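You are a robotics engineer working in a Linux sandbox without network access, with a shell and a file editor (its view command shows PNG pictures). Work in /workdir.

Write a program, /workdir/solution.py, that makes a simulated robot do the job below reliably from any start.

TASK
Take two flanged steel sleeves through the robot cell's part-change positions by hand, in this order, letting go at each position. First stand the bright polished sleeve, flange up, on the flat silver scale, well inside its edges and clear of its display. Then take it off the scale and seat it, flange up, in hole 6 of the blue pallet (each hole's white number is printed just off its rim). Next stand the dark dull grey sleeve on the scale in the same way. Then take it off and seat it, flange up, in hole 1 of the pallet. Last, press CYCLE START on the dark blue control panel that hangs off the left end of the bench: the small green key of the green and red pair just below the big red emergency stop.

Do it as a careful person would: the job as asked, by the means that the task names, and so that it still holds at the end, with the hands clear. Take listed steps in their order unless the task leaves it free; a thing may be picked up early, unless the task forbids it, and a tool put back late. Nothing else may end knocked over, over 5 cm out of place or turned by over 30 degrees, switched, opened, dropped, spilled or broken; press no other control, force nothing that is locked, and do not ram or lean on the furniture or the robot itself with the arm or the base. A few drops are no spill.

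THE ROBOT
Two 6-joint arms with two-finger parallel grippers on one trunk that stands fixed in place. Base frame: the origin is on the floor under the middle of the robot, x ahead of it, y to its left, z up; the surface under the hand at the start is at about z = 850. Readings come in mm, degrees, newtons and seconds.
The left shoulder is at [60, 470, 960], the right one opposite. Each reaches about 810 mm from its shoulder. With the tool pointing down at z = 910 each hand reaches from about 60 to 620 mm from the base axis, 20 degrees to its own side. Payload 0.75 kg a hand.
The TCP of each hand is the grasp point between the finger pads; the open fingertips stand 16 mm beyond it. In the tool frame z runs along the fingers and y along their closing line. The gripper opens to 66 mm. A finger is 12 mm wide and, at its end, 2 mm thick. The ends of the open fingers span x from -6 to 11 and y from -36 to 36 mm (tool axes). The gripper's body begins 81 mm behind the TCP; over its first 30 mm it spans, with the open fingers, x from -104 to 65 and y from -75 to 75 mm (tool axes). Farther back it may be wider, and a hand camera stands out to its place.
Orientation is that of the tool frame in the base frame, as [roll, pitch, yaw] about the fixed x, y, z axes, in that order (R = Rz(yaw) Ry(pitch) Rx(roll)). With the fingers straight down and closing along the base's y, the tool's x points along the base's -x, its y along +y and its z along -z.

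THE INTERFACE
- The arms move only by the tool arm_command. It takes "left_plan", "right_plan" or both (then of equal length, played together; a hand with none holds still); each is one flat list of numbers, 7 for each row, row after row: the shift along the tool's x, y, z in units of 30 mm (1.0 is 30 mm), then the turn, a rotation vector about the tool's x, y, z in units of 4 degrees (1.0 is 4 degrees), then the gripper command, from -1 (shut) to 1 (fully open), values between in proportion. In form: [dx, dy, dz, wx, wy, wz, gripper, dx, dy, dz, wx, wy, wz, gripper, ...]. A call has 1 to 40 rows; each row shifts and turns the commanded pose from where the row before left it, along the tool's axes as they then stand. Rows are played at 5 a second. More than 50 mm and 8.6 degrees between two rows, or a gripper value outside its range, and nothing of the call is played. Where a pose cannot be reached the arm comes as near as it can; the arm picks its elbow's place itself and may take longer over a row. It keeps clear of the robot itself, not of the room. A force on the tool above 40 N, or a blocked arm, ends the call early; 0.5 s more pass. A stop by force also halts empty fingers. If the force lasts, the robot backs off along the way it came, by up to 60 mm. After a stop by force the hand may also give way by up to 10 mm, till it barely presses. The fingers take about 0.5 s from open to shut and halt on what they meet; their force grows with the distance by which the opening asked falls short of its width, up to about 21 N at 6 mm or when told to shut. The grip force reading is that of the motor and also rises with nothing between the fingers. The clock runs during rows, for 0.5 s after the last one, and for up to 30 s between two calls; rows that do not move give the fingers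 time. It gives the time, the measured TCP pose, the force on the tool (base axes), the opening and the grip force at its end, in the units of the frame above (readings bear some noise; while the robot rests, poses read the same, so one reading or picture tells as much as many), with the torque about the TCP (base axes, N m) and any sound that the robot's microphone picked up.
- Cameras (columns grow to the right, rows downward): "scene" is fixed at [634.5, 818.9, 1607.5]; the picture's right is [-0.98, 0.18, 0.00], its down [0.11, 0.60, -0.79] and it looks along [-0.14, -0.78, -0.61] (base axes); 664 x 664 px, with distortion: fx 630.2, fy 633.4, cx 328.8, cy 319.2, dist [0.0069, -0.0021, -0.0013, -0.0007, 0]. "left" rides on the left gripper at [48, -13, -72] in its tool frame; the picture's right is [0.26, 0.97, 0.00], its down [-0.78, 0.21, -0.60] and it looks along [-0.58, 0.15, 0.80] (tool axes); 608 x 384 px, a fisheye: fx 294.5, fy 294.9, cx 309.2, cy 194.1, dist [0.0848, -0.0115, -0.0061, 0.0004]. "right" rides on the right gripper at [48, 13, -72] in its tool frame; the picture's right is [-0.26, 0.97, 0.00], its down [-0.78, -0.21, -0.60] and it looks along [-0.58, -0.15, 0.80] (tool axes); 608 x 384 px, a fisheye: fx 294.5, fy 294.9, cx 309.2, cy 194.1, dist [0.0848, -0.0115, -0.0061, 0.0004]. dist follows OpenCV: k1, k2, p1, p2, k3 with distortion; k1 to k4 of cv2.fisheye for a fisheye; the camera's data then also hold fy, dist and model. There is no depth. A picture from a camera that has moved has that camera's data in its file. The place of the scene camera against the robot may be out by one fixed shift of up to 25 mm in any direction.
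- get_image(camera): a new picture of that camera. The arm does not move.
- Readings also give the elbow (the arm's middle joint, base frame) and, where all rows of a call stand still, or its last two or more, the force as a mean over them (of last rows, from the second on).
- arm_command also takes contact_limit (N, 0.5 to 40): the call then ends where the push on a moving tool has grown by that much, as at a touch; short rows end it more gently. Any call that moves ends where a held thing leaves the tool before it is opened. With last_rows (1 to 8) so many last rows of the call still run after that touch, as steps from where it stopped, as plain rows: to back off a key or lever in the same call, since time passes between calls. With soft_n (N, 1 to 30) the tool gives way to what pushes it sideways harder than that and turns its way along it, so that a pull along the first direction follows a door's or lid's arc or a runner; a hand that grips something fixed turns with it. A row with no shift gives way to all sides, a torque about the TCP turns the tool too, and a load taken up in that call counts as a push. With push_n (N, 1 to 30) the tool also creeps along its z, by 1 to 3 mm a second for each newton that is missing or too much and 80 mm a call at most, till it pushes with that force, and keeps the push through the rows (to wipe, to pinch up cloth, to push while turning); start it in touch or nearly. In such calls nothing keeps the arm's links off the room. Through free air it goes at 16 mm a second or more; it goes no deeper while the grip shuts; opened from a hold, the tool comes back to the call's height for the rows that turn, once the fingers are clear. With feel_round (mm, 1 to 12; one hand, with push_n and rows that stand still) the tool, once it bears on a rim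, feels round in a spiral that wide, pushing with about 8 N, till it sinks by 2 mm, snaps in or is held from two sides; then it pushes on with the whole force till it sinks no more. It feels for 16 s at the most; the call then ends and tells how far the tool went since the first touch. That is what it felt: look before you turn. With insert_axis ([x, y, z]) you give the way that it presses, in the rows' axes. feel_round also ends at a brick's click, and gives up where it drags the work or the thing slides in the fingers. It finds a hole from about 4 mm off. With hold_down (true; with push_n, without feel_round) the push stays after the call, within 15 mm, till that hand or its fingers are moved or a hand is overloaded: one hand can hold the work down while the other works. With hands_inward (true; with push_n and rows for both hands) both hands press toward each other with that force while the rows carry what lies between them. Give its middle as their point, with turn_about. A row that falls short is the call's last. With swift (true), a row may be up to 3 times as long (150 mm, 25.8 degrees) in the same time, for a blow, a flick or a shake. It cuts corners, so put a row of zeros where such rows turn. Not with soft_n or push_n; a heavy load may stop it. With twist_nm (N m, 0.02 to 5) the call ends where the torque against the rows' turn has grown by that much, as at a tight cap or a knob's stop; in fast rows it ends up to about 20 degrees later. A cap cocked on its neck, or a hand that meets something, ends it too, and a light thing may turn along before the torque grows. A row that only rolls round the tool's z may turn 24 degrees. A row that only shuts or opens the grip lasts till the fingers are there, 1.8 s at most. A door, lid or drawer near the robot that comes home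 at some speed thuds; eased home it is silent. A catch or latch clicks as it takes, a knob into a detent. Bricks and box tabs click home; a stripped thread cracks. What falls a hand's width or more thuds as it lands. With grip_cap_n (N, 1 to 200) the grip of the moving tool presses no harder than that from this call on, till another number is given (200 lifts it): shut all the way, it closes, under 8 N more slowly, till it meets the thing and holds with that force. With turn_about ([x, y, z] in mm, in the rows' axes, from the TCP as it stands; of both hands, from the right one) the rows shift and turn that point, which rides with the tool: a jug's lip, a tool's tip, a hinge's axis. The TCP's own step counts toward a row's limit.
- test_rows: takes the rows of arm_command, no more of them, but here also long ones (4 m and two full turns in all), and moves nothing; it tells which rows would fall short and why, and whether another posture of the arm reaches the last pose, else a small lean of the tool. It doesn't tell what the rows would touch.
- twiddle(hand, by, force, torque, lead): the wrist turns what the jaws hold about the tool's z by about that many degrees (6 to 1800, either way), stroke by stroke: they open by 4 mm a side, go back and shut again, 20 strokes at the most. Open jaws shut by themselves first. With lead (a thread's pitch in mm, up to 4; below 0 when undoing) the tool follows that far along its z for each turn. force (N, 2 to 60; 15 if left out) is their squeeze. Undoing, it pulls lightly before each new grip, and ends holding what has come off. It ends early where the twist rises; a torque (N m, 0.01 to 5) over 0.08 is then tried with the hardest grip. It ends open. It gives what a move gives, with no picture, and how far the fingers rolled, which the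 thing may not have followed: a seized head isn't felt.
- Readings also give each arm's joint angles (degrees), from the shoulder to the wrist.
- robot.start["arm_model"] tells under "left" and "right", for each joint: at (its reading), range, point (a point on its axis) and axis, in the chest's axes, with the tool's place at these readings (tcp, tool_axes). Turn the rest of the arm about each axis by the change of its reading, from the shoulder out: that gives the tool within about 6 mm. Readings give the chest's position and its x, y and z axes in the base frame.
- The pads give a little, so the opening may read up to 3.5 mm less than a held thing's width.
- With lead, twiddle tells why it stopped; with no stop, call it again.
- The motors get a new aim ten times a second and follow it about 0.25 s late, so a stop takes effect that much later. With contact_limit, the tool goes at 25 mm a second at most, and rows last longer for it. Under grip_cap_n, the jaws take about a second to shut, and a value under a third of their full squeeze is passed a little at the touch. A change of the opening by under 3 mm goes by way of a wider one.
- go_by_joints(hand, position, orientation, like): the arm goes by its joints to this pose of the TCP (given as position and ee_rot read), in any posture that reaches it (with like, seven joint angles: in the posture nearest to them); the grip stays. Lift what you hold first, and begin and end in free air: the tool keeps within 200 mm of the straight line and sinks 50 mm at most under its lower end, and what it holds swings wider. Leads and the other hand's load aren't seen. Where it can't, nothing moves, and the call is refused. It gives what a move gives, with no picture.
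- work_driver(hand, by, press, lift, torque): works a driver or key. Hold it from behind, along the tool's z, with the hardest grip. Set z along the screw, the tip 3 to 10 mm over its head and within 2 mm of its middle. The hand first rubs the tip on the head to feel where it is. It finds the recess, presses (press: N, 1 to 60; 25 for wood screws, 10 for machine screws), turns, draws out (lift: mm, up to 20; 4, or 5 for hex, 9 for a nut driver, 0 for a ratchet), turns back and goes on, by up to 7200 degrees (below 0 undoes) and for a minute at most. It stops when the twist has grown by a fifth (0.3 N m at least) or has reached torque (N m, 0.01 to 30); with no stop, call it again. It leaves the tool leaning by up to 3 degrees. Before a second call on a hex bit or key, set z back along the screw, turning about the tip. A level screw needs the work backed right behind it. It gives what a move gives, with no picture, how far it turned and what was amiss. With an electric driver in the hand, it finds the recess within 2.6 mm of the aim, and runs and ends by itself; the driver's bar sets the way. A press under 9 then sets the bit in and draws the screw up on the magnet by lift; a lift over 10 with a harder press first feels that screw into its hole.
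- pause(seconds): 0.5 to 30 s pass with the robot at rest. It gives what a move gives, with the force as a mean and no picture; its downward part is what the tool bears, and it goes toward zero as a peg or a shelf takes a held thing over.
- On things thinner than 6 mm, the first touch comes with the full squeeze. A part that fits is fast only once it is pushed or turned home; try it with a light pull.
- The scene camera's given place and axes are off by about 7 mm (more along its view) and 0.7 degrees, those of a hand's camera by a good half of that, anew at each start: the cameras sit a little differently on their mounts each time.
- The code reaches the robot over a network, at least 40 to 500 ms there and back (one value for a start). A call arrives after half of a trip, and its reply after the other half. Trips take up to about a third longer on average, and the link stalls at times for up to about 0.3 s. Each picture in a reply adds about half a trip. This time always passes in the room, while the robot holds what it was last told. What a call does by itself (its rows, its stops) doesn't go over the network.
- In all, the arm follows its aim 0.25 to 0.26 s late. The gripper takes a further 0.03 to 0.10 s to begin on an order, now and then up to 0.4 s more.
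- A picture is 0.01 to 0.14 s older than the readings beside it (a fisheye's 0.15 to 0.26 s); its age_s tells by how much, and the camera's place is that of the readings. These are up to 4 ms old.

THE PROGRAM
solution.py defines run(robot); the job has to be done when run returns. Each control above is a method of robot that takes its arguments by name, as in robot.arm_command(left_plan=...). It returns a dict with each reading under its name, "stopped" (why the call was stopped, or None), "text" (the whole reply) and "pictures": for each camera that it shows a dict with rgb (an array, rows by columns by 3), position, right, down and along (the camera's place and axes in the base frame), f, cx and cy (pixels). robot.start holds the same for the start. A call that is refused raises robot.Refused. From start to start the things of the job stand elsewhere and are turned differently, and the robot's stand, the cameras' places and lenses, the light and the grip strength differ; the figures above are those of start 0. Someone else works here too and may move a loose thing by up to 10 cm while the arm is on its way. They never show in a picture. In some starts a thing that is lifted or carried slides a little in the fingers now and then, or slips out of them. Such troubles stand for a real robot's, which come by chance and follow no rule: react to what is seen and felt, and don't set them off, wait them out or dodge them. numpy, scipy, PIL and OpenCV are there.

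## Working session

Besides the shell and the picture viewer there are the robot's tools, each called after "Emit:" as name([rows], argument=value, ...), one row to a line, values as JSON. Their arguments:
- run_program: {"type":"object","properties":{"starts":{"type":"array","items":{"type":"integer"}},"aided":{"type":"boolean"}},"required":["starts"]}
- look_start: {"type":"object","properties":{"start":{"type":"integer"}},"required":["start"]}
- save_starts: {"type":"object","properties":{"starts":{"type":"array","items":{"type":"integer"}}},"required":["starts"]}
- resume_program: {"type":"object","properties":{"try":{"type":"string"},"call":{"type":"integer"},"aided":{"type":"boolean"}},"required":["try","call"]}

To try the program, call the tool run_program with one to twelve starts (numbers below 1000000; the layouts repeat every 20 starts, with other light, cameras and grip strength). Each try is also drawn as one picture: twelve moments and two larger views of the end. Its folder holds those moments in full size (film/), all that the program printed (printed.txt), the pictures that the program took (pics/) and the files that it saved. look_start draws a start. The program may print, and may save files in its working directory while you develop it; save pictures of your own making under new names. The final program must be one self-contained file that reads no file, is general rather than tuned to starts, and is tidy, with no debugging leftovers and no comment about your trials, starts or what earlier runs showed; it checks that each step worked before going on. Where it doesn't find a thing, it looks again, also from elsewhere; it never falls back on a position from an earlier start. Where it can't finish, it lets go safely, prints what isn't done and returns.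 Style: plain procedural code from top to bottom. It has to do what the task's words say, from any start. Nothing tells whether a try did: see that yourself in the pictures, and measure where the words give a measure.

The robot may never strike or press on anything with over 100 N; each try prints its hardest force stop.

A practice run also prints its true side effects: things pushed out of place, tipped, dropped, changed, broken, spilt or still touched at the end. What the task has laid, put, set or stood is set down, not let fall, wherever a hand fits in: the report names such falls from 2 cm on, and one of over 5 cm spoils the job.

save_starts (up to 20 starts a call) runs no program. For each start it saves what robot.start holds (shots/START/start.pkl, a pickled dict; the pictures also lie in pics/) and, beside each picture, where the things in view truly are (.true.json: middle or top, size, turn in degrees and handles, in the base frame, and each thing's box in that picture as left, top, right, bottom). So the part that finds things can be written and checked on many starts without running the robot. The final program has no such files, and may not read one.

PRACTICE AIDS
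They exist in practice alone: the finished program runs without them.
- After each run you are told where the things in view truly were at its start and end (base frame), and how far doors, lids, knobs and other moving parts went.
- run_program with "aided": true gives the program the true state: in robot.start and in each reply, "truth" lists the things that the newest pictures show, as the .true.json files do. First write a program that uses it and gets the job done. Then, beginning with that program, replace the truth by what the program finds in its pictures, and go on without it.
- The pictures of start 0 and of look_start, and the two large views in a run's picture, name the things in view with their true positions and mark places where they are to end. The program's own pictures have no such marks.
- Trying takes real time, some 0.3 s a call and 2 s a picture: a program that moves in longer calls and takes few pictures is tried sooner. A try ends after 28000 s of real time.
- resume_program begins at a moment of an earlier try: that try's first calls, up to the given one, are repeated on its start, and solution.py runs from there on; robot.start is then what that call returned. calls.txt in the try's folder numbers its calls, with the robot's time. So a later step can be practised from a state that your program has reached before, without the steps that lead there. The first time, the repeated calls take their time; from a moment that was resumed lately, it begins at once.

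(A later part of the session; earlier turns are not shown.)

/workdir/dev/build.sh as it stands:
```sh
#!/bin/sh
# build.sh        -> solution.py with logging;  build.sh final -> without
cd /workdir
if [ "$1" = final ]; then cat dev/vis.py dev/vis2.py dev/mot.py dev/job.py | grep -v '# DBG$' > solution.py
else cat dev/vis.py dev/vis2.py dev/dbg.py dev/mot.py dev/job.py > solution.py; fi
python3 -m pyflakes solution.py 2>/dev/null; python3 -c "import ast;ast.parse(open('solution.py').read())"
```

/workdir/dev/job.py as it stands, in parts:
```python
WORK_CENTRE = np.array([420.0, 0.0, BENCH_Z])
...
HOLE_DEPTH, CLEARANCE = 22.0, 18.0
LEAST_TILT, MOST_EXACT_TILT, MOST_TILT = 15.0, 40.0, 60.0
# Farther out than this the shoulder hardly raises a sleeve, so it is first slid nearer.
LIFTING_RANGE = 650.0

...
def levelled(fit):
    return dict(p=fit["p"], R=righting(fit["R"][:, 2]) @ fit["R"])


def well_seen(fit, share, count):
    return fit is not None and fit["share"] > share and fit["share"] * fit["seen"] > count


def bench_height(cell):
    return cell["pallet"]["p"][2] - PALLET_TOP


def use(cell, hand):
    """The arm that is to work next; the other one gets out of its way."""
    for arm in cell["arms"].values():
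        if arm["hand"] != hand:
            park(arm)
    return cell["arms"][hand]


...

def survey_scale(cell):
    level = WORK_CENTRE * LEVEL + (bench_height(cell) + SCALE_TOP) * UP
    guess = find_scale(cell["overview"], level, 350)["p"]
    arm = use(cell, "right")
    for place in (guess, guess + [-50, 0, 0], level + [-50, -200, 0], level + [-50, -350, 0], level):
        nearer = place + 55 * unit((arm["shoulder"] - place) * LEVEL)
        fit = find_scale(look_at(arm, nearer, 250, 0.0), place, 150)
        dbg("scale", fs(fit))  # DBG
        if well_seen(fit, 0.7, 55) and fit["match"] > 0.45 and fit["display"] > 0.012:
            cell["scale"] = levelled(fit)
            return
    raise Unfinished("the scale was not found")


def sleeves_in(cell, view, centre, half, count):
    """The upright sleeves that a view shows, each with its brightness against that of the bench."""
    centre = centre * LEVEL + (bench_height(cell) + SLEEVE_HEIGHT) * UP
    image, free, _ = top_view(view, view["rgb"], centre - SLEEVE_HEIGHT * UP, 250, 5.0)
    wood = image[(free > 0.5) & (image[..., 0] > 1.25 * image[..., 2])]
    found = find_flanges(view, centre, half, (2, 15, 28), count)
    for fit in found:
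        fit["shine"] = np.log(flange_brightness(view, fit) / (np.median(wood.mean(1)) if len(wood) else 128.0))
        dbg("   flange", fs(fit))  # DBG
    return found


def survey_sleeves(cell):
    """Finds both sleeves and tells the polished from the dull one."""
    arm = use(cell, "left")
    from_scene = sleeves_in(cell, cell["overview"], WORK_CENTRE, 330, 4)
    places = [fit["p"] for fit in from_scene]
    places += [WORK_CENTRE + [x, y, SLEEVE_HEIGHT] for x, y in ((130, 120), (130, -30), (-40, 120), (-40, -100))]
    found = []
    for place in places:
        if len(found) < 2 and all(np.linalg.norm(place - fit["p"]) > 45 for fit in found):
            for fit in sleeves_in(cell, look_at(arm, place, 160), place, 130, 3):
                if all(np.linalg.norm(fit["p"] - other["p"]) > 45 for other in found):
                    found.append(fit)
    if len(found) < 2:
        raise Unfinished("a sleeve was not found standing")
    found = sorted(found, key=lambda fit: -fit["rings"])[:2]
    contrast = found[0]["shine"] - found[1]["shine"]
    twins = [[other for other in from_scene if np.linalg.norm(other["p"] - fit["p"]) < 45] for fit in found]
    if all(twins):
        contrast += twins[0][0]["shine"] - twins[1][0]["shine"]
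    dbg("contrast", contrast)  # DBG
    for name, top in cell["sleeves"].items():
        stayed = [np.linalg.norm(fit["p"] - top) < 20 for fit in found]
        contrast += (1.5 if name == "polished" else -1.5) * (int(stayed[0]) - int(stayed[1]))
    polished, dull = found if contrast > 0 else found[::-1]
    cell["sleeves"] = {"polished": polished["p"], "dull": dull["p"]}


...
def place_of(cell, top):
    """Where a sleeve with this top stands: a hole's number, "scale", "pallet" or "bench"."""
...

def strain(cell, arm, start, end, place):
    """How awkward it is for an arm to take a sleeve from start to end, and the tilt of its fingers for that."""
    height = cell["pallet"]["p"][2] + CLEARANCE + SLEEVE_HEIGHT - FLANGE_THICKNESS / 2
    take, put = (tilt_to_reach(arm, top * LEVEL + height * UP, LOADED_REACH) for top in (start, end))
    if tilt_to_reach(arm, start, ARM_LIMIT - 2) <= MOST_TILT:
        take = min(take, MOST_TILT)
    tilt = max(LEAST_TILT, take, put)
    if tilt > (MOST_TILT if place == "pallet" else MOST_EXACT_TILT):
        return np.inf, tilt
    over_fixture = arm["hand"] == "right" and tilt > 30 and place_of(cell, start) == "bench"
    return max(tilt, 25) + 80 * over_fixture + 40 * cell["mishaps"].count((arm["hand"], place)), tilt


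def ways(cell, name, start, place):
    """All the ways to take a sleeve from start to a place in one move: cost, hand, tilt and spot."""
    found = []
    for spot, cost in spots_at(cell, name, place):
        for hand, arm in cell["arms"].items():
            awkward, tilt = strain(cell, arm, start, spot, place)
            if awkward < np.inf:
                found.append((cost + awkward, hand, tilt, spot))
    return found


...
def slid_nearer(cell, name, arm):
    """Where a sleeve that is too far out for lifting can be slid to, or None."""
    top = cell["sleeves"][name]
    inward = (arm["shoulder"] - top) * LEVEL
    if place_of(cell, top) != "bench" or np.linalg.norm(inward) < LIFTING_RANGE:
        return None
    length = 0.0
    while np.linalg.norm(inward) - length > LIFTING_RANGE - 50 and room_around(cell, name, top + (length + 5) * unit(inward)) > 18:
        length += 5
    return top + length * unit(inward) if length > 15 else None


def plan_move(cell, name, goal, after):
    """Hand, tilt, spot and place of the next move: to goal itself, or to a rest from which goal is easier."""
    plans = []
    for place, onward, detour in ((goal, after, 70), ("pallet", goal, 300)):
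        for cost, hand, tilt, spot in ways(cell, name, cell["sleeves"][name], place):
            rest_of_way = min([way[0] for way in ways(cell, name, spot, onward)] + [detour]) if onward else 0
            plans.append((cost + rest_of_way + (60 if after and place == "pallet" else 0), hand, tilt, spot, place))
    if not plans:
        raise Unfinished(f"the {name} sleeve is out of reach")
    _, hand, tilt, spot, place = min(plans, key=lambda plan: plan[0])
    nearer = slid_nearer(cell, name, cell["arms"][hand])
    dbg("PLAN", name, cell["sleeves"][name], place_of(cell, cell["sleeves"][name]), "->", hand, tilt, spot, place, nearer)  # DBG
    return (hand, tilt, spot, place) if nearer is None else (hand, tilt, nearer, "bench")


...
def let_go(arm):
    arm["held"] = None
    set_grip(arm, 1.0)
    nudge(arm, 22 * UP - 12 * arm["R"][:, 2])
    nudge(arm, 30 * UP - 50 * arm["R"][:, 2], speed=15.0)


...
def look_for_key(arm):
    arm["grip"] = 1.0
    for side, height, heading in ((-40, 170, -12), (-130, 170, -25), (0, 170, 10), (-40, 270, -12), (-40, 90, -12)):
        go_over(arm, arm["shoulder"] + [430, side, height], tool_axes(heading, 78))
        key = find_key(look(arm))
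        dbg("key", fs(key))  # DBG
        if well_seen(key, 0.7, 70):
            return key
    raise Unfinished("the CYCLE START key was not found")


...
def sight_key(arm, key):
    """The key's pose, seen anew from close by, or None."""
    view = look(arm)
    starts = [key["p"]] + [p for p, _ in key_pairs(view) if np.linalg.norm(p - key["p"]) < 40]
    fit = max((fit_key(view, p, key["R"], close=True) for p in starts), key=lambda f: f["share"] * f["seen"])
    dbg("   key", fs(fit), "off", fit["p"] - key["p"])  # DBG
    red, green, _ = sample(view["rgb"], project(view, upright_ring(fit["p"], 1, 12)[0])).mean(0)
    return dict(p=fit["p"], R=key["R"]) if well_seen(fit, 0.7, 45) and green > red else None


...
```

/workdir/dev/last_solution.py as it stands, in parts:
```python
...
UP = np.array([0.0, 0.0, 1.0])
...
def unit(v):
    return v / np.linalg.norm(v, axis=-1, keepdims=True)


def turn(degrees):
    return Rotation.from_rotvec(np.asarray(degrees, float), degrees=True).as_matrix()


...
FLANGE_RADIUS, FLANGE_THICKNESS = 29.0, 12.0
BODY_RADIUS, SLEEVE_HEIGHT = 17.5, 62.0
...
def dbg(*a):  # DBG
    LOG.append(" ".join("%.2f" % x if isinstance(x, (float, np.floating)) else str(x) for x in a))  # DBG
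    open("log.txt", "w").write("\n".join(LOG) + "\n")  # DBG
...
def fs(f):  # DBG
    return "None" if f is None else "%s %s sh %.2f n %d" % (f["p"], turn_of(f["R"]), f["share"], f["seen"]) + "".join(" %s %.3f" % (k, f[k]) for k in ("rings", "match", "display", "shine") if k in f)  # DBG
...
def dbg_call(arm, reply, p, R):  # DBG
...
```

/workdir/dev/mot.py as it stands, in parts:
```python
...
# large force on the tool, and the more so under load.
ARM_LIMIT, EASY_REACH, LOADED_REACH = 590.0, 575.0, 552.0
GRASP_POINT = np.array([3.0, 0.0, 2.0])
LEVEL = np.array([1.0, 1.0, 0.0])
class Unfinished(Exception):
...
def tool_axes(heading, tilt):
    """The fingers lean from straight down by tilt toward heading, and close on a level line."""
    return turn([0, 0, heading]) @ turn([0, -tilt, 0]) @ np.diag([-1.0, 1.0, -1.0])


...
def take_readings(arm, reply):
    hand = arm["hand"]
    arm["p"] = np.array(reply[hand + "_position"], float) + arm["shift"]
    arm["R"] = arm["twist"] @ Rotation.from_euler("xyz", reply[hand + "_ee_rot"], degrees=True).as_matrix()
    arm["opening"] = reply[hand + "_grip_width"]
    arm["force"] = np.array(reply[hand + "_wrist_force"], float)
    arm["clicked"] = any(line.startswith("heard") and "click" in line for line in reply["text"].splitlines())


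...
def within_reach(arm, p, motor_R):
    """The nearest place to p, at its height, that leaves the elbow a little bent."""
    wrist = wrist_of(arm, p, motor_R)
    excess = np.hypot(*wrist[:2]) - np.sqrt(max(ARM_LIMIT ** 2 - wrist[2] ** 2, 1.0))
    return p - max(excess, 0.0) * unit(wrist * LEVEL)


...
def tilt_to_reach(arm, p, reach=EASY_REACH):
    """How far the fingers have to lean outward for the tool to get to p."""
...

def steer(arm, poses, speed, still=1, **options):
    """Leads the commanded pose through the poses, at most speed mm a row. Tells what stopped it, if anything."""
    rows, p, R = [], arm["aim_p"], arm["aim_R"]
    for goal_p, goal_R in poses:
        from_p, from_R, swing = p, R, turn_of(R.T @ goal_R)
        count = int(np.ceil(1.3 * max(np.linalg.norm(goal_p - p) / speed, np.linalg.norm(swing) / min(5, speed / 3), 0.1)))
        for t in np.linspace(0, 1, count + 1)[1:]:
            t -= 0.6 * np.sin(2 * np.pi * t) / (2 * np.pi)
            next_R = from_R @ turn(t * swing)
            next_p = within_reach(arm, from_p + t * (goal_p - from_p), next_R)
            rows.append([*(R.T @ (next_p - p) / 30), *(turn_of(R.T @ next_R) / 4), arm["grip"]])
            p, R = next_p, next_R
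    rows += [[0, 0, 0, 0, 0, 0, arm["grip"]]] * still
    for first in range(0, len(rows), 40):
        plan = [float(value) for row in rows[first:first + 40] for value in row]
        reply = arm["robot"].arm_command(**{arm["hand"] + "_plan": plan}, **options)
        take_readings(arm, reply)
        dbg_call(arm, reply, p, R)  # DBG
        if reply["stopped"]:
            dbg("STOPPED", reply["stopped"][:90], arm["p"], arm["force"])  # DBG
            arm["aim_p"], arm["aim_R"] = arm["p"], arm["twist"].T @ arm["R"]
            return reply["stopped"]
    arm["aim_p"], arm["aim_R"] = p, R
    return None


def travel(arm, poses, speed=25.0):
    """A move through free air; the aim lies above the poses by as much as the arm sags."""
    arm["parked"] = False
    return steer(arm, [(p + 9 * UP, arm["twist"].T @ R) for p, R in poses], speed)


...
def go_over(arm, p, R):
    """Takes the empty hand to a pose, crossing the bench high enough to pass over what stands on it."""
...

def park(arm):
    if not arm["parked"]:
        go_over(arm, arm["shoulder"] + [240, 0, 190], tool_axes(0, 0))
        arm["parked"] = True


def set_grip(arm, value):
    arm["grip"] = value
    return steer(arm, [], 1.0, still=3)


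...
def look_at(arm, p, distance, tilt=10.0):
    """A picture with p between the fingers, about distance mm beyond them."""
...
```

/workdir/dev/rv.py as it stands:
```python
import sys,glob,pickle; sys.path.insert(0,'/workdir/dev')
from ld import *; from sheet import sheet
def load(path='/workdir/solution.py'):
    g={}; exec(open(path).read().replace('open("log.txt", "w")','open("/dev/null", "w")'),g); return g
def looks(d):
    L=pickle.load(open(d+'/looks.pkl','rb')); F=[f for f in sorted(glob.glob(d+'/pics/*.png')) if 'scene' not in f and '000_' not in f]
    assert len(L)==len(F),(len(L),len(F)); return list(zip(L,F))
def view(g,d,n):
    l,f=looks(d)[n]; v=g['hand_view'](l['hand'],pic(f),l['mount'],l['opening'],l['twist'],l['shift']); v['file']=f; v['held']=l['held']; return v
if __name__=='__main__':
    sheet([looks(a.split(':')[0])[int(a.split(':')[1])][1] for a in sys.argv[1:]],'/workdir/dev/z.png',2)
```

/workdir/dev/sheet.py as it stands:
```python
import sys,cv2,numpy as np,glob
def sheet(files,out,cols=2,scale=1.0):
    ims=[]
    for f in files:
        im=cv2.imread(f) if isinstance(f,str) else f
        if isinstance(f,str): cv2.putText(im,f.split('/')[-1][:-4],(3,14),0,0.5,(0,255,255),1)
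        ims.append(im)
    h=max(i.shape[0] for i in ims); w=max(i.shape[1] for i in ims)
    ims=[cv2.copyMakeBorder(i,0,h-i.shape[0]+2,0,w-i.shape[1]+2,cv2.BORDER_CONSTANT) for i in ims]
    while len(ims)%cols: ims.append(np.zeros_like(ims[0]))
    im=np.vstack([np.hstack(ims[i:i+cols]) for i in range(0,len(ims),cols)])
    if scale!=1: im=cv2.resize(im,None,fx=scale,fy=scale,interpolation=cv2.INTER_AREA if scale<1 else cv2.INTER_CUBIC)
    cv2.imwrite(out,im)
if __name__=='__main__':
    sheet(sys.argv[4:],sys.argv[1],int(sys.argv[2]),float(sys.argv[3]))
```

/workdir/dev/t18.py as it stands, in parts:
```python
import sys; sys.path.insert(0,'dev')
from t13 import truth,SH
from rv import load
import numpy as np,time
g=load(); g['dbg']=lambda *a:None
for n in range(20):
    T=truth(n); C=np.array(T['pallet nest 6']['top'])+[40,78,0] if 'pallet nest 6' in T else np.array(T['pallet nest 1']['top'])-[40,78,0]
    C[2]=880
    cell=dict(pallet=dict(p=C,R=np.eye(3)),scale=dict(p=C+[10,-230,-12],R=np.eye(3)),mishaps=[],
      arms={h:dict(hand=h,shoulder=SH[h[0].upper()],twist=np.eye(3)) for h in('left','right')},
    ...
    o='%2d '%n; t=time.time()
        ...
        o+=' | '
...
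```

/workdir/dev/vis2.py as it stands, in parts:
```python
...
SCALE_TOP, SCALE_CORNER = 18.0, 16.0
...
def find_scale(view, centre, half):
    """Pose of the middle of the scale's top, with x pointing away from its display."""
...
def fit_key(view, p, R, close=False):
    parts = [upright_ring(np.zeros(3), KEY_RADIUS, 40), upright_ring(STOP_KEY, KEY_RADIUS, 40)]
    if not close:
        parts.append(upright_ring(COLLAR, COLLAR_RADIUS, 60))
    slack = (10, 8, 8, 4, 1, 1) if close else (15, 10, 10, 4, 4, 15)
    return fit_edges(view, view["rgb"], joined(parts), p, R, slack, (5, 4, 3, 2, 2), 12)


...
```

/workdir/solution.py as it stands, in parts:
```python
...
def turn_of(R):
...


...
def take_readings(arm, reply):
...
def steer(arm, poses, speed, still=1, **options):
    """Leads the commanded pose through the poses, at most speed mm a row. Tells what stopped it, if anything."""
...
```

```bash
cd /workdir && grep -E " 24[4-8]\.[0-9] s" runs/013_start26/calls.txt; python3 - <<'E'
import pickle,numpy as np
C=pickle.load(open(f'runs/013_start26/calls.pkl','rb'))
print(C[139]['q'],C[140]['q'])
open('dev/exp4.py','w').write('''

def run(robot):
    arm = dict(robot=robot, hand="left", twist=np.eye(3), shift=np.zeros(3), grip=1.0, held=None, parked=False, shoulder=np.array([60, 470, 960.]))
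    take_readings(arm, robot.start)
    arm["aim_p"] = np.array(%r); arm["aim_R"] = np.array(%r)
    p, R = np.array(%r), np.array(%r)
    print("turn in tool axes", turn_of(arm["aim_R"].T @ R))
    steer(arm, [(p, R)], 25.0)
    print(arm["text"][:700])
    r = robot.go_by_joints(hand="left", position=[float(x) for x in p], orientation=[float(x) for x in Rotation.from_matrix(R).as_euler("xyz", degrees=True)], like=[35, 20, 0, 90, 0, 35, 0])
    print(r["text"][:700], r["stopped"], p)
''' % (C[139]['aim'].tolist(), C[139]['aim_R'].tolist(), C[140]['aim'].tolist(), C[140]['aim_R'].tolist()))
E
dev/build.sh; cat dev/exp4.py >> solution.py
```

```text
160 244.5 s arm_command
161 246.0 s arm_command
162 246.1 s get_image
163 247.9 s arm_command
164 248.0 s get_image
[34.6, 14.1, 0.0, 107.0, 20.5, -0.5, -12.2] [34.5, 14.1, 0.0, 107.1, 20.0, -0.4, -11.9]
```

Emit:
resume_program(try="013_start26", call=162)

```text
start 26: the program ran to its end; ended at 248 s after 2 calls; force stops 0; side effects: none; picture: runs/014_start26/film.png
truly, at the start (base frame, mm): polished sleeve middle [504.0, 175.0, 881.0], turned -140.0 degrees; bench scale pan top [418.0, -133.0, 868.0], turned -90.0 degrees; pallet nest 6 top [350.0, 19.0, 858.0], turned -90.0 degrees; dull sleeve middle [640.0, 67.0, 881.0], turned -180.0 degrees; pallet nest 1 top [430.0, 175.0, 858.0], turned -90.0 degrees; cycle start key middle [830.0, 374.0, 1118.0], slid to -0.0 (shut 0.0, open 2.0); path clear button middle [590.0, -488.0, 916.0], slid to -0.0 (shut 0.0, open 4.0); path selector middle [605.0, -435.0, 919.0], turned to 40.0 degrees (shut 0.0, open 120.0); fixture key middle [537.0, -240.0, 941.0], turned -90.0 degrees; fixture key ring middle [521.0, -240.0, 930.0], turned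 to 0.0 degrees (shut 0.0, open 360.0); touch pad five middle [585.0, -340.0, 911.0], slid to -0.0 (shut 0.0, open 5.0); fixture key switch middle [551.0, -240.0, 941.0], turned to -0.0 degrees (shut 0.0, open 90.0); bench scale tare button middle [314.0, -188.0, 869.0], slid to -0.0 (shut 0.0, open 2.0); plain spare fixture key middle [521.0, -240.0, 909.0], turned to 0.0 degrees (shut 0.0, open 80.0); parts pallet middle [390.0, 97.0, 865.0], turned -90.0 degrees
truly, at the end (base frame, mm): polished sleeve middle [338.0, 10.0, 896.0], turned -113.0 degrees; bench scale pan top [418.0, -133.0, 868.0], turned -90.0 degrees; pallet nest 6 top [350.0, 19.0, 858.0], turned -90.0 degrees; dull sleeve middle [545.0, 119.0, 881.0], turned 180.0 degrees; pallet nest 1 top [430.0, 175.0, 858.0], turned -90.0 degrees; cycle start key middle [830.0, 374.0, 1118.0], slid to -0.0 (shut 0.0, open 2.0); parts pallet middle [390.0, 97.0, 865.0], turned -90.0 degrees; sponge middle [740.0, 100.0, 866.0]; touch pad one middle [595.0, -140.0, 921.0], slid to -0.0 (shut 0.0, open 5.0); bench scale middle [400.0, -133.0, 859.0], turned -90.0 degrees; touch pad two middle [735.0, -150.0, 1021.0], slid to -0.0 (shut 0.0, open 5.0); path clear button middle [590.0, -488.0, 916.0], slid to -0.0 (shut 0.0, open 4.0); path selector middle [605.0, -435.0, 919.0], turned to 40.0 degrees (shut 0.0, open 120.0); cycle stop key middle [818.0, 349.0, 1118.0], slid to -0.0 (shut 0.0, open 2.0); fixture key middle [537.0, -240.0, 941.0], turned -90.0 degrees; fixture key switch middle [551.0, -240.0, 941.0], turned to -0.0 degrees (shut 0.0, open 90.0)
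truly, parts that move: cycle start key slides from 0 (shut) to 2 (open) mm: -0 at the start, -0 to -0 on the way, -0 at the end; path clear button slides from 0 (shut) to 4 (open) mm: -0 at the start, -0 to -0 on the way, -0 at the end; path selector turns from 0 (shut) to 120 (open) degrees: 40 at the start, 40 to 40 on the way, 40 at the end; fixture key ring turns from 0 (shut) to 360 (open) degrees: 0 at the start, 0 to 0 on the way, 0 at the end; touch pad five slides from 0 (shut) to 5 (open) mm: -0 at the start, -0 to -0 on the way, -0 at the end; fixture key switch turns from 0 (shut) to 90 (open) degrees: -0 at the start, -0 to -0 on the way, -0 at the end; bench scale tare button slides from 0 (shut) to 2 (open) mm: -0 at the start, -0 to -0 on the way, -0 at the end; plain spare fixture key turns from 0 (shut) to 80 (open) degrees: 0 at the start, 0 to 0 on the way, 0 at the end
turn in tool axes [-2.2 22.9 -0.7]
time: 246.1
left_position: [520.8, 154.0, 978.3]
left_ee_rot: [-166.6, 58.3, 161.4]
left_wrist_force: [11.9, -8.6, -6.2]
left_ft_torque: [-0.16, -0.29, 0.15]
left_grip_width: 66.0
left_finger_force: 0.1
left_joint angles: [34.5, 14.1, 0.0, 107.2, 20.8, -0.6, -12.6]
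left_elbow: [164.9, 397.8, 1236.2]
left hand out of reach, approached as far as the arm can: row 2 (row 2: the arm can't take that pose from this posture; short by 2.0 mm and 4.0 degrees)
right_position: [291.1, -480.2, 1135.8]
right_ee_rot: [176.8, -0.2, 179.0]
right_wrist_force: [1.0, 0.3, 0.0]
right_ft_torque: [0.0, 0.02, 0.0]
right_grip_width: 66.1
right_finger_force: 0.0
right_joint angles: [-5.3, -22.2, 0.0, 97.8, 3.3, 104.8
time: 247.7
left_position: [514.1, 152.2, 1003.9]
left_ee_rot: [-172.5, 36.1, 157.2]
left_wrist_force: [-14.9, 10.6, -4.5]
left_ft_torque: [-0.23, -0.18, 0.0]
left_grip_width: 66.0
left_finger_force: 0.0
left_joint angles: [34.9, 16.5, 0.0, 86.4, 0.5, 40.4, 9.3]
left_elbow: [178.0, 388.9, 1231.5]
right_position: [291.1, -480.3, 1135.8]
right_ee_rot: [176.8, -0.2, 179.0]
right_wrist_force: [0.9, 0.4, -0.2]
right_ft_torque: [0.01, 0.01, 0.02]
right_grip_width: 66.1
right_finger_force: 0.0
right_joint angles: [-5.4, -22.2, 0.0, 97.8, 3.3, 104.8, -3.6]
right_elbow: [1.7, -469.6, 1259.0]
chest position: [-0.1, -0.2, 960.1]
chest axes: [[1.0, 0.0, 0.0], [0.0, 1.0, 0.0], [0.0, 0.0, 1.0]] None [ 515.8  149.9 1011.4]
```

```bash
cd /workdir
python3 - <<'E'
import sys,glob,pickle,numpy as np; sys.path.insert(0,'dev')
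from sheet import sheet
F=sorted(glob.glob('runs/013_start34/pics/*scene.png')); print(F[-3:])
R=sorted(glob.glob('runs/013_start34/pics/*right.png'))
sheet([F[-2],R[-3]],'dev/z.png',2,0.8)
C=pickle.load(open('runs/013_start34/calls.pkl','rb'))
np.set_printoptions(suppress=True,precision=0)
for c in C[-14:-5]: print(c['hand'],np.array(c['q']),c['p'],c['aim'])
E
```

```text
['runs/013_start34/pics/002_scene.png', 'runs/013_start34/pics/206_scene.png', 'runs/013_start34/pics/207_scene.png']
left [44. 43.  0. 56.  1. 52. -3.] [525.  27. 914.] [522.  29. 898.]
left [44. 43.  0. 56.  1. 52. -3.] [525.  27. 914.] [521.  29. 894.]
left [44. 43.  0. 56.  0. 52. -3.] [524.  26. 914.] [521.  30. 890.]
left [44. 43.  0. 56.  0. 52. -3.] [524.  27. 914.] [521.  30. 894.]
left [44. 44.  0. 56.  0. 53. -3.] [522.  30. 906.] [521.  30. 894.]
left [44. 44.  0. 54.  0. 57. -3.] [517.  34. 910.] [517.  33. 927.]
left [44. 37.  0. 52.  0. 66. -3.] [502.  47. 985.] [ 504.   46. 1003.]
left [ -3. -22.   0.  94.   3. 105.  -5.] [ 300.  474. 1155.] [ 300.  470. 1159.]
right [64. 30.  0. 51. -1. 79. -8.] [ 313.   38. 1053.] [ 310.   41. 1057.]
```

View /workdir/dev/z.png

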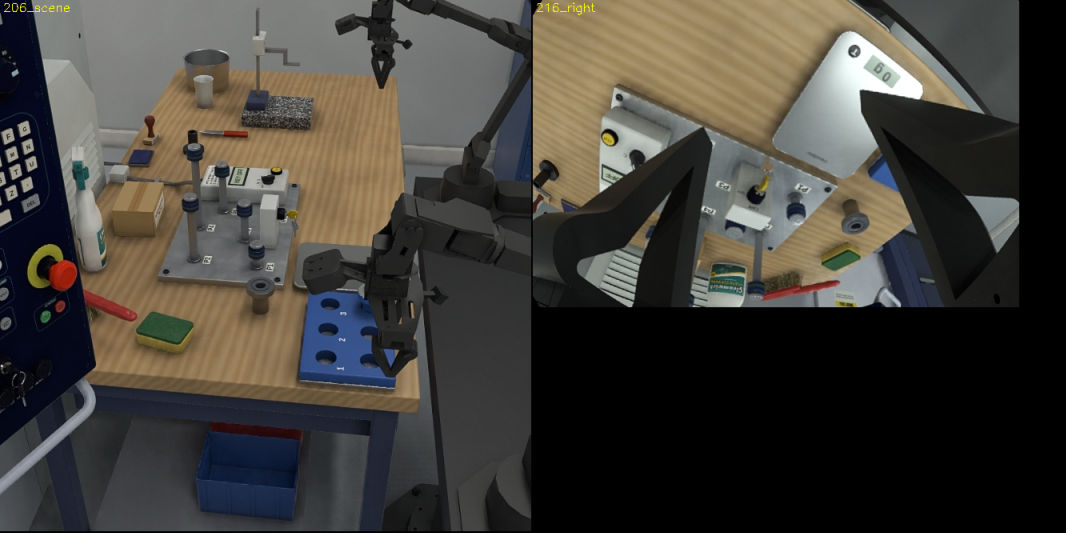

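```bash
cd /workdir && python3 - <<'E'
import json,glob,numpy as np
P=np.array([json.load(open(f))['position'] for f in sorted(glob.glob('shots/*/pics/*scene.json'))+sorted(glob.glob('runs/013*/pics/000_scene.json'))])
print(P.round().astype(int).tolist())
E
python3 - <<'E'
import sys,glob; sys.path.insert(0,'/workdir/dev')
from sheet import sheet
sheet(['/workdir/runs/013_start34/film/'+sorted(__import__('os').listdir('/workdir/runs/013_start34/film'))[0]],'/workdir/dev/z.png',1,0.8)
E
```

```text
[[634, 819, 1608], [-117, 656, 1610], [-145, 422, 1740], [553, 502, 1896], [735, 605, 1804], [632, 554, 1883], [-226, 506, 1638], [760, 769, 1700], [-196, 342, 1729], [758, 639, 1791], [125, -643, 1796], [-188, 438, 1737], [755, 706, 1657], [-78, 688, 2098], [118, 627, 1762], [311, -625, 1862], [162, 610, 1771], [651, 663, 1747], [696, 671, 1774], [-325, 491, 2057], [764, 628, 1827], [445, 541, 1874], [-138, 368, 1739], [-11, 399, 1823], [631, 644, 1806], [367, 1176, 1768]]
```

View /workdir/dev/z.png

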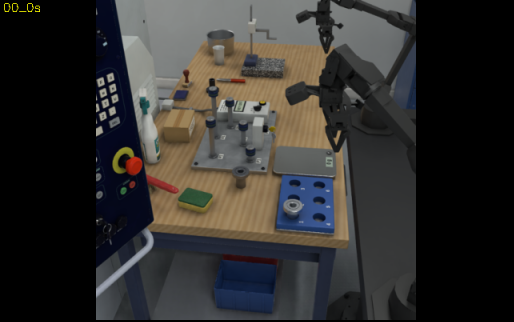

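```bash
cd /workdir && python3 - <<'E'
m=open('dev/mot.py').read()
m=m.replace('ARM_LIMIT, EASY_REACH, LOADED_REACH = 590.0, 575.0, 552.0','ARM_LIMIT, EASY_REACH, LOADED_LIMIT, LOADED_REACH = 590.0, 575.0, 552.0, 522.0')
m=m.replace('''    arm["opening"] = reply[hand + "_grip_width"]
''','''    arm["opening"], arm["joints"] = reply[hand + "_grip_width"], reply[hand + "_joint angles"]
''')
a=m.index('def steer('); b=m.index('def travel(')
m=m[:a]+'''def go_by_joints(arm, p, motor_R):
    """Commands a pose by way of the joints, which also passes where the wrist is straight."""
    like = [*arm["joints"][:4], 0.0, arm["joints"][5], 0.0]
    angles = Rotation.from_matrix(motor_R).as_euler("xyz", degrees=True)
    return arm["robot"].go_by_joints(hand=arm["hand"], position=(p - arm["shift"]).tolist(), orientation=angles.tolist(), like=like)


def rows_to(arm, goal_p, goal_R, speed):
    """Rows that ease the commanded pose to a goal, at most speed mm a row, and the place where they end."""
    rows, p, R = [], arm["aim_p"], arm["aim_R"]
    way, swing = goal_p - p, turn_of(R.T @ goal_R)
    count = int(np.ceil(1.3 * max(np.linalg.norm(way) / speed, np.linalg.norm(swing) / min(5, speed / 3), 0.1)))
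    for t in np.linspace(0, 1, count + 1)[1:]:
        t -= 0.6 * np.sin(2 * np.pi * t) / (2 * np.pi)
        next_R = arm["aim_R"] @ turn(t * swing)
        next_p = within_reach(arm, arm["aim_p"] + t * way, next_R)
        rows.append([*(R.T @ (next_p - p) / 30), *(turn_of(R.T @ next_R) / 4), arm["grip"]])
        p, R = next_p, next_R
    return rows, p


def steer(arm, poses, speed, still=1):
    """Leads the commanded pose through the poses. Tells what stopped it, if anything."""
    for goal_p, goal_R in poses:
        rows, end = rows_to(arm, goal_p, goal_R, speed)
        rows += [[0, 0, 0, 0, 0, 0, arm["grip"]]] * still
        for first in range(0, len(rows), 40):
            plan = [float(value) for row in rows[first:first + 40] for value in row]
            reply = arm["robot"].arm_command(**{arm["hand"] + "_plan": plan})
            fell_short = "out of reach" in reply["text"]
            if fell_short:
                dbg("SHORT", reply["stopped"], [l for l in reply["text"].splitlines() if "out of reach" in l], arm["joints"])  # DBG
                reply = go_by_joints(arm, end, goal_R)
            take_readings(arm, reply)
            dbg_call(arm, reply, end, goal_R)  # DBG
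            if reply["stopped"]:
                dbg("STOPPED", reply["stopped"][:90], arm["p"], arm["force"])  # DBG
                arm["aim_p"], arm["aim_R"] = arm["p"], arm["twist"].T @ arm["R"]
                return reply["stopped"]
            if fell_short:
                break
        arm["aim_p"], arm["aim_R"] = end, goal_R
    return None


'''+m[b:]
m=m.replace('return steer(arm, [], 1.0, still=3)','return steer(arm, [(arm["aim_p"], arm["aim_R"])], 6.0, still=2)')
m=m.replace('''def park(arm):''','''def swing_to(arm, p, R):
    """Takes the empty hand through free air to a pose for which the wrist has to bend the other way."""
    arm["parked"] = False
    arm["aim_p"], arm["aim_R"] = p + 9 * UP, arm["twist"].T @ R
    reply = go_by_joints(arm, arm["aim_p"], arm["aim_R"])
    take_readings(arm, reply)
    dbg_call(arm, reply, arm["aim_p"], arm["aim_R"])  # DBG
    if reply["stopped"]:
        arm["aim_p"], arm["aim_R"] = arm["p"], arm["twist"].T @ arm["R"]


def park(arm):''')
m=m.replace('''    if not arm["parked"]:
        go_over(arm, arm["shoulder"] + [240, 0, 190], tool_axes(0, 0))
''','''    if not arm["parked"]:
        move = go_over if arm["R"][2, 2] < -0.3 else swing_to
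        move(arm, arm["shoulder"] + [240, 0, 190], tool_axes(0, 0))
''')
open('dev/mot.py','w').write(m)

j=open('dev/job.py').read()
j=j.replace('LIFTING_RANGE = 650.0','LIFTING_RANGE = 620.0')
j=j.replace('> LIFTING_RANGE - 50 and','> LIFTING_RANGE - 30 and')
a=j.index('def survey_scale('); b=j.index('def sleeves_in(')
j=j[:a]+'''def survey_scale(cell):
    arm = use(cell, "right")
    level = WORK_CENTRE * LEVEL + [-50, -150, bench_height(cell) + SCALE_TOP]
    places = [cell["scale"]["p"] if "scale" in cell else find_scale(cell["overview"], level, 130)["p"]]
    for place in places + [level + [x, y, 0] for x, y in ((0, 0), (0, -150), (0, 150), (80, -50))]:
        for _ in range(2):
            nearer = place + 55 * unit((arm["shoulder"] - place) * LEVEL)
            fit = find_scale(look_at(arm, nearer, 250, 0.0), place, 130)
            dbg("scale", fs(fit))  # DBG
            if not (well_seen(fit, 0.7, 55) and fit["match"] > 0.45):
                break
            if fit["display"] > 0.012:
                cell["scale"] = levelled(fit)
                return
            place = fit["p"]
    raise Unfinished("the scale was not found")


'''+j[b:]
a=j.index('def strain('); b=j.index('def ways(')
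j=j[:a]+'''def strain(cell, arm, start, end, place):
    """How awkward it is for an arm to take a sleeve from start to end, and the tilt of its fingers for that."""
    height = cell["pallet"]["p"][2] + CLEARANCE + SLEEVE_HEIGHT - FLANGE_THICKNESS / 2
    least, easy = (max(tilt_to_reach(arm, top * LEVEL + height * UP, reach) for top in (start, end))
                   for reach in (LOADED_LIMIT, LOADED_REACH))
    if place == "pallet" and tilt_to_reach(arm, start, ARM_LIMIT - 2) <= MOST_TILT:
        least = min(least, MOST_TILT)
    tilt = max(LEAST_TILT, least, min(easy, MOST_EXACT_TILT))
    if tilt > (MOST_TILT if place == "pallet" else MOST_EXACT_TILT):
        return np.inf, tilt
    over_fixture = arm["hand"] == "right" and tilt > 30 and place_of(cell, start) == "bench"
    cost = max(tilt, 30) + 2 * np.clip(easy - tilt, 0, 15) + 120 * over_fixture
    return cost + 40 * cell["mishaps"].count((arm["hand"], place)), tilt


'''+j[b:]
j=j.replace('for place, onward, detour in ((goal, after, 70), ("pallet", goal, 300)):','for place, onward, detour in ((goal, after, 80), ("pallet", goal, 300)):')
j=j.replace('''    for side, height, heading in ((-40, 170, -12), (-130, 170, -25), (0, 170, 10), (-40, 270, -12), (-40, 90, -12)):
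        go_over(arm, arm["shoulder"] + [430, side, height], tool_axes(heading, 78))
''','''    for side, height, heading in ((-50, 130, -12), (-130, 130, -25), (0, 130, 10), (-50, 200, -12), (-50, 70, -12)):
        swing_to(arm, arm["shoulder"] + [450, side, height], tool_axes(heading, 88))
''')
j=j.replace('''    arm = use(cell, "left")
    for _ in range(5):
        clicked''','''    arm = use(cell, "left")
    park(arm)
    for _ in range(5):
        clicked''')
j=j.replace('''    arm["grip"] = 1.0
    for side''','''    set_grip(arm, 1.0)
    for side''')
j=j.replace('well_seen(fit, 0.7, 45) and green > red','well_seen(fit, 0.6, 40) and green > red')
open('dev/job.py','w').write(j)
v=open('dev/vis2.py').read()
v=v.replace('(10, 8, 8, 4, 1, 1) if close','(10, 8, 8, 4, 3, 2) if close')
open('dev/vis2.py','w').write(v)
E
dev/build.sh; python3 dev/t18.py | sed 's/pallet/p/g; s/scale/S/g; s/bench/b/g' | cut -c1-150
```

```text
 0  | l19>p(0,-39) r19>S(0,0) r15>6  | l46>b(201,108) l29>p(0,0) r28>S(0,0) r28>p(0,0) l15>1  1.4s
 1  | l24>p(0,-39) r21>S(0,0) r15>6  | l59>b(187,59) l29>p(0,0) r30>S(0,0) r30>p(0,0) l15>1  1.6s
 2  | l31>p(0,-39) r15>S(0,0) r15>6  | l60>b(157,93) l28>p(0,39) r25>S(0,0) r40>1  1.6s
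 3  | l17>p(0,-39) r17>S(0,0) r15>6  | l41>b(201,84) l29>p(0,39) r36>S(0,0) r36>p(0,39) l15>1  1.6s
 4  | l16>p(0,39) r19>S(0,0) r15>6  | l40>b(124,75) l29>p(0,39) r19>S(0,0) r34>1  1.5s
 5  | l26>p(0,-39) r24>S(0,0) r15>6  | l51>b(142,85) l29>p(0,0) r33>S(0,0) r33>p(0,0) l17>1  1.0s
 6  | l15>p(0,-39) r39>S(0,0) r23>6  | l56>b(151,38) l28>p(40,-39) r40>S(0,0) r40>p(40,-39) l19>1  1.0s
 7  | l29>p(0,-39) r21>S(0,0) r15>6  | l44>b(147,107) l28>p(0,0) r30>S(0,0) r30>p(0,0) l20>1  0.9s
 8  | l22>p(0,39) r28>S(0,0) r15>6  | l60>b(119,96) l32>p(0,39) r28>S(0,0) r40>1  1.2s
 9  | l40>S(-24,27) r17>6  | l40>S(-24,27) l40>1  0.6s
10  | l16>p(0,-39) r16>S(0,0) r15>6  | l46>b(128,-5) l29>p(0,39) r35>S(0,0) r35>p(0,39) l15>1  1.3s
11  | l21>p(0,-39) r29>S(0,0) r15>6  | l46>b(167,101) l29>p(40,-39) r35>S(0,0) r35>p(40,-39) l28>1  1.4s
12  | l40>S(-24,27) r15>6  | l50>b(122,-73) l40>S(-24,27) l40>1  0.6s
13  | l40>S(-24,27) r15>6  | l40>S(-24,27) l40>1  0.6s
14  | l38>S(-24,27) r22>6  | l41>b(164,-31) l38>S(-24,27) l38>1  1.1s
15  | l31>p(0,-39) r20>S(0,0) r15>6  | l55>b(123,43) l36>p(0,39) r37>S(0,0) r37>p(0,39) l15>1  1.3s
16  | l40>S(-24,27) r16>6  | l40>S(-24,27) l40>1  0.6s
17  | l19>p(0,-39) r19>S(0,0) r15>6  | l58>b(148,40) l28>p(0,0) r28>S(0,0) r28>p(0,0) l15>1  1.5s
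18  | l15>p(0,-39) r20>S(0,0) r15>6  | l60>b(192,71) l28>p(0,0) r30>S(0,0) r30>p(0,0) l15>1  1.4s
19  | l40>S(-24,27) r15>6  | l40>S(-24,27) l40>1  0.7s
```

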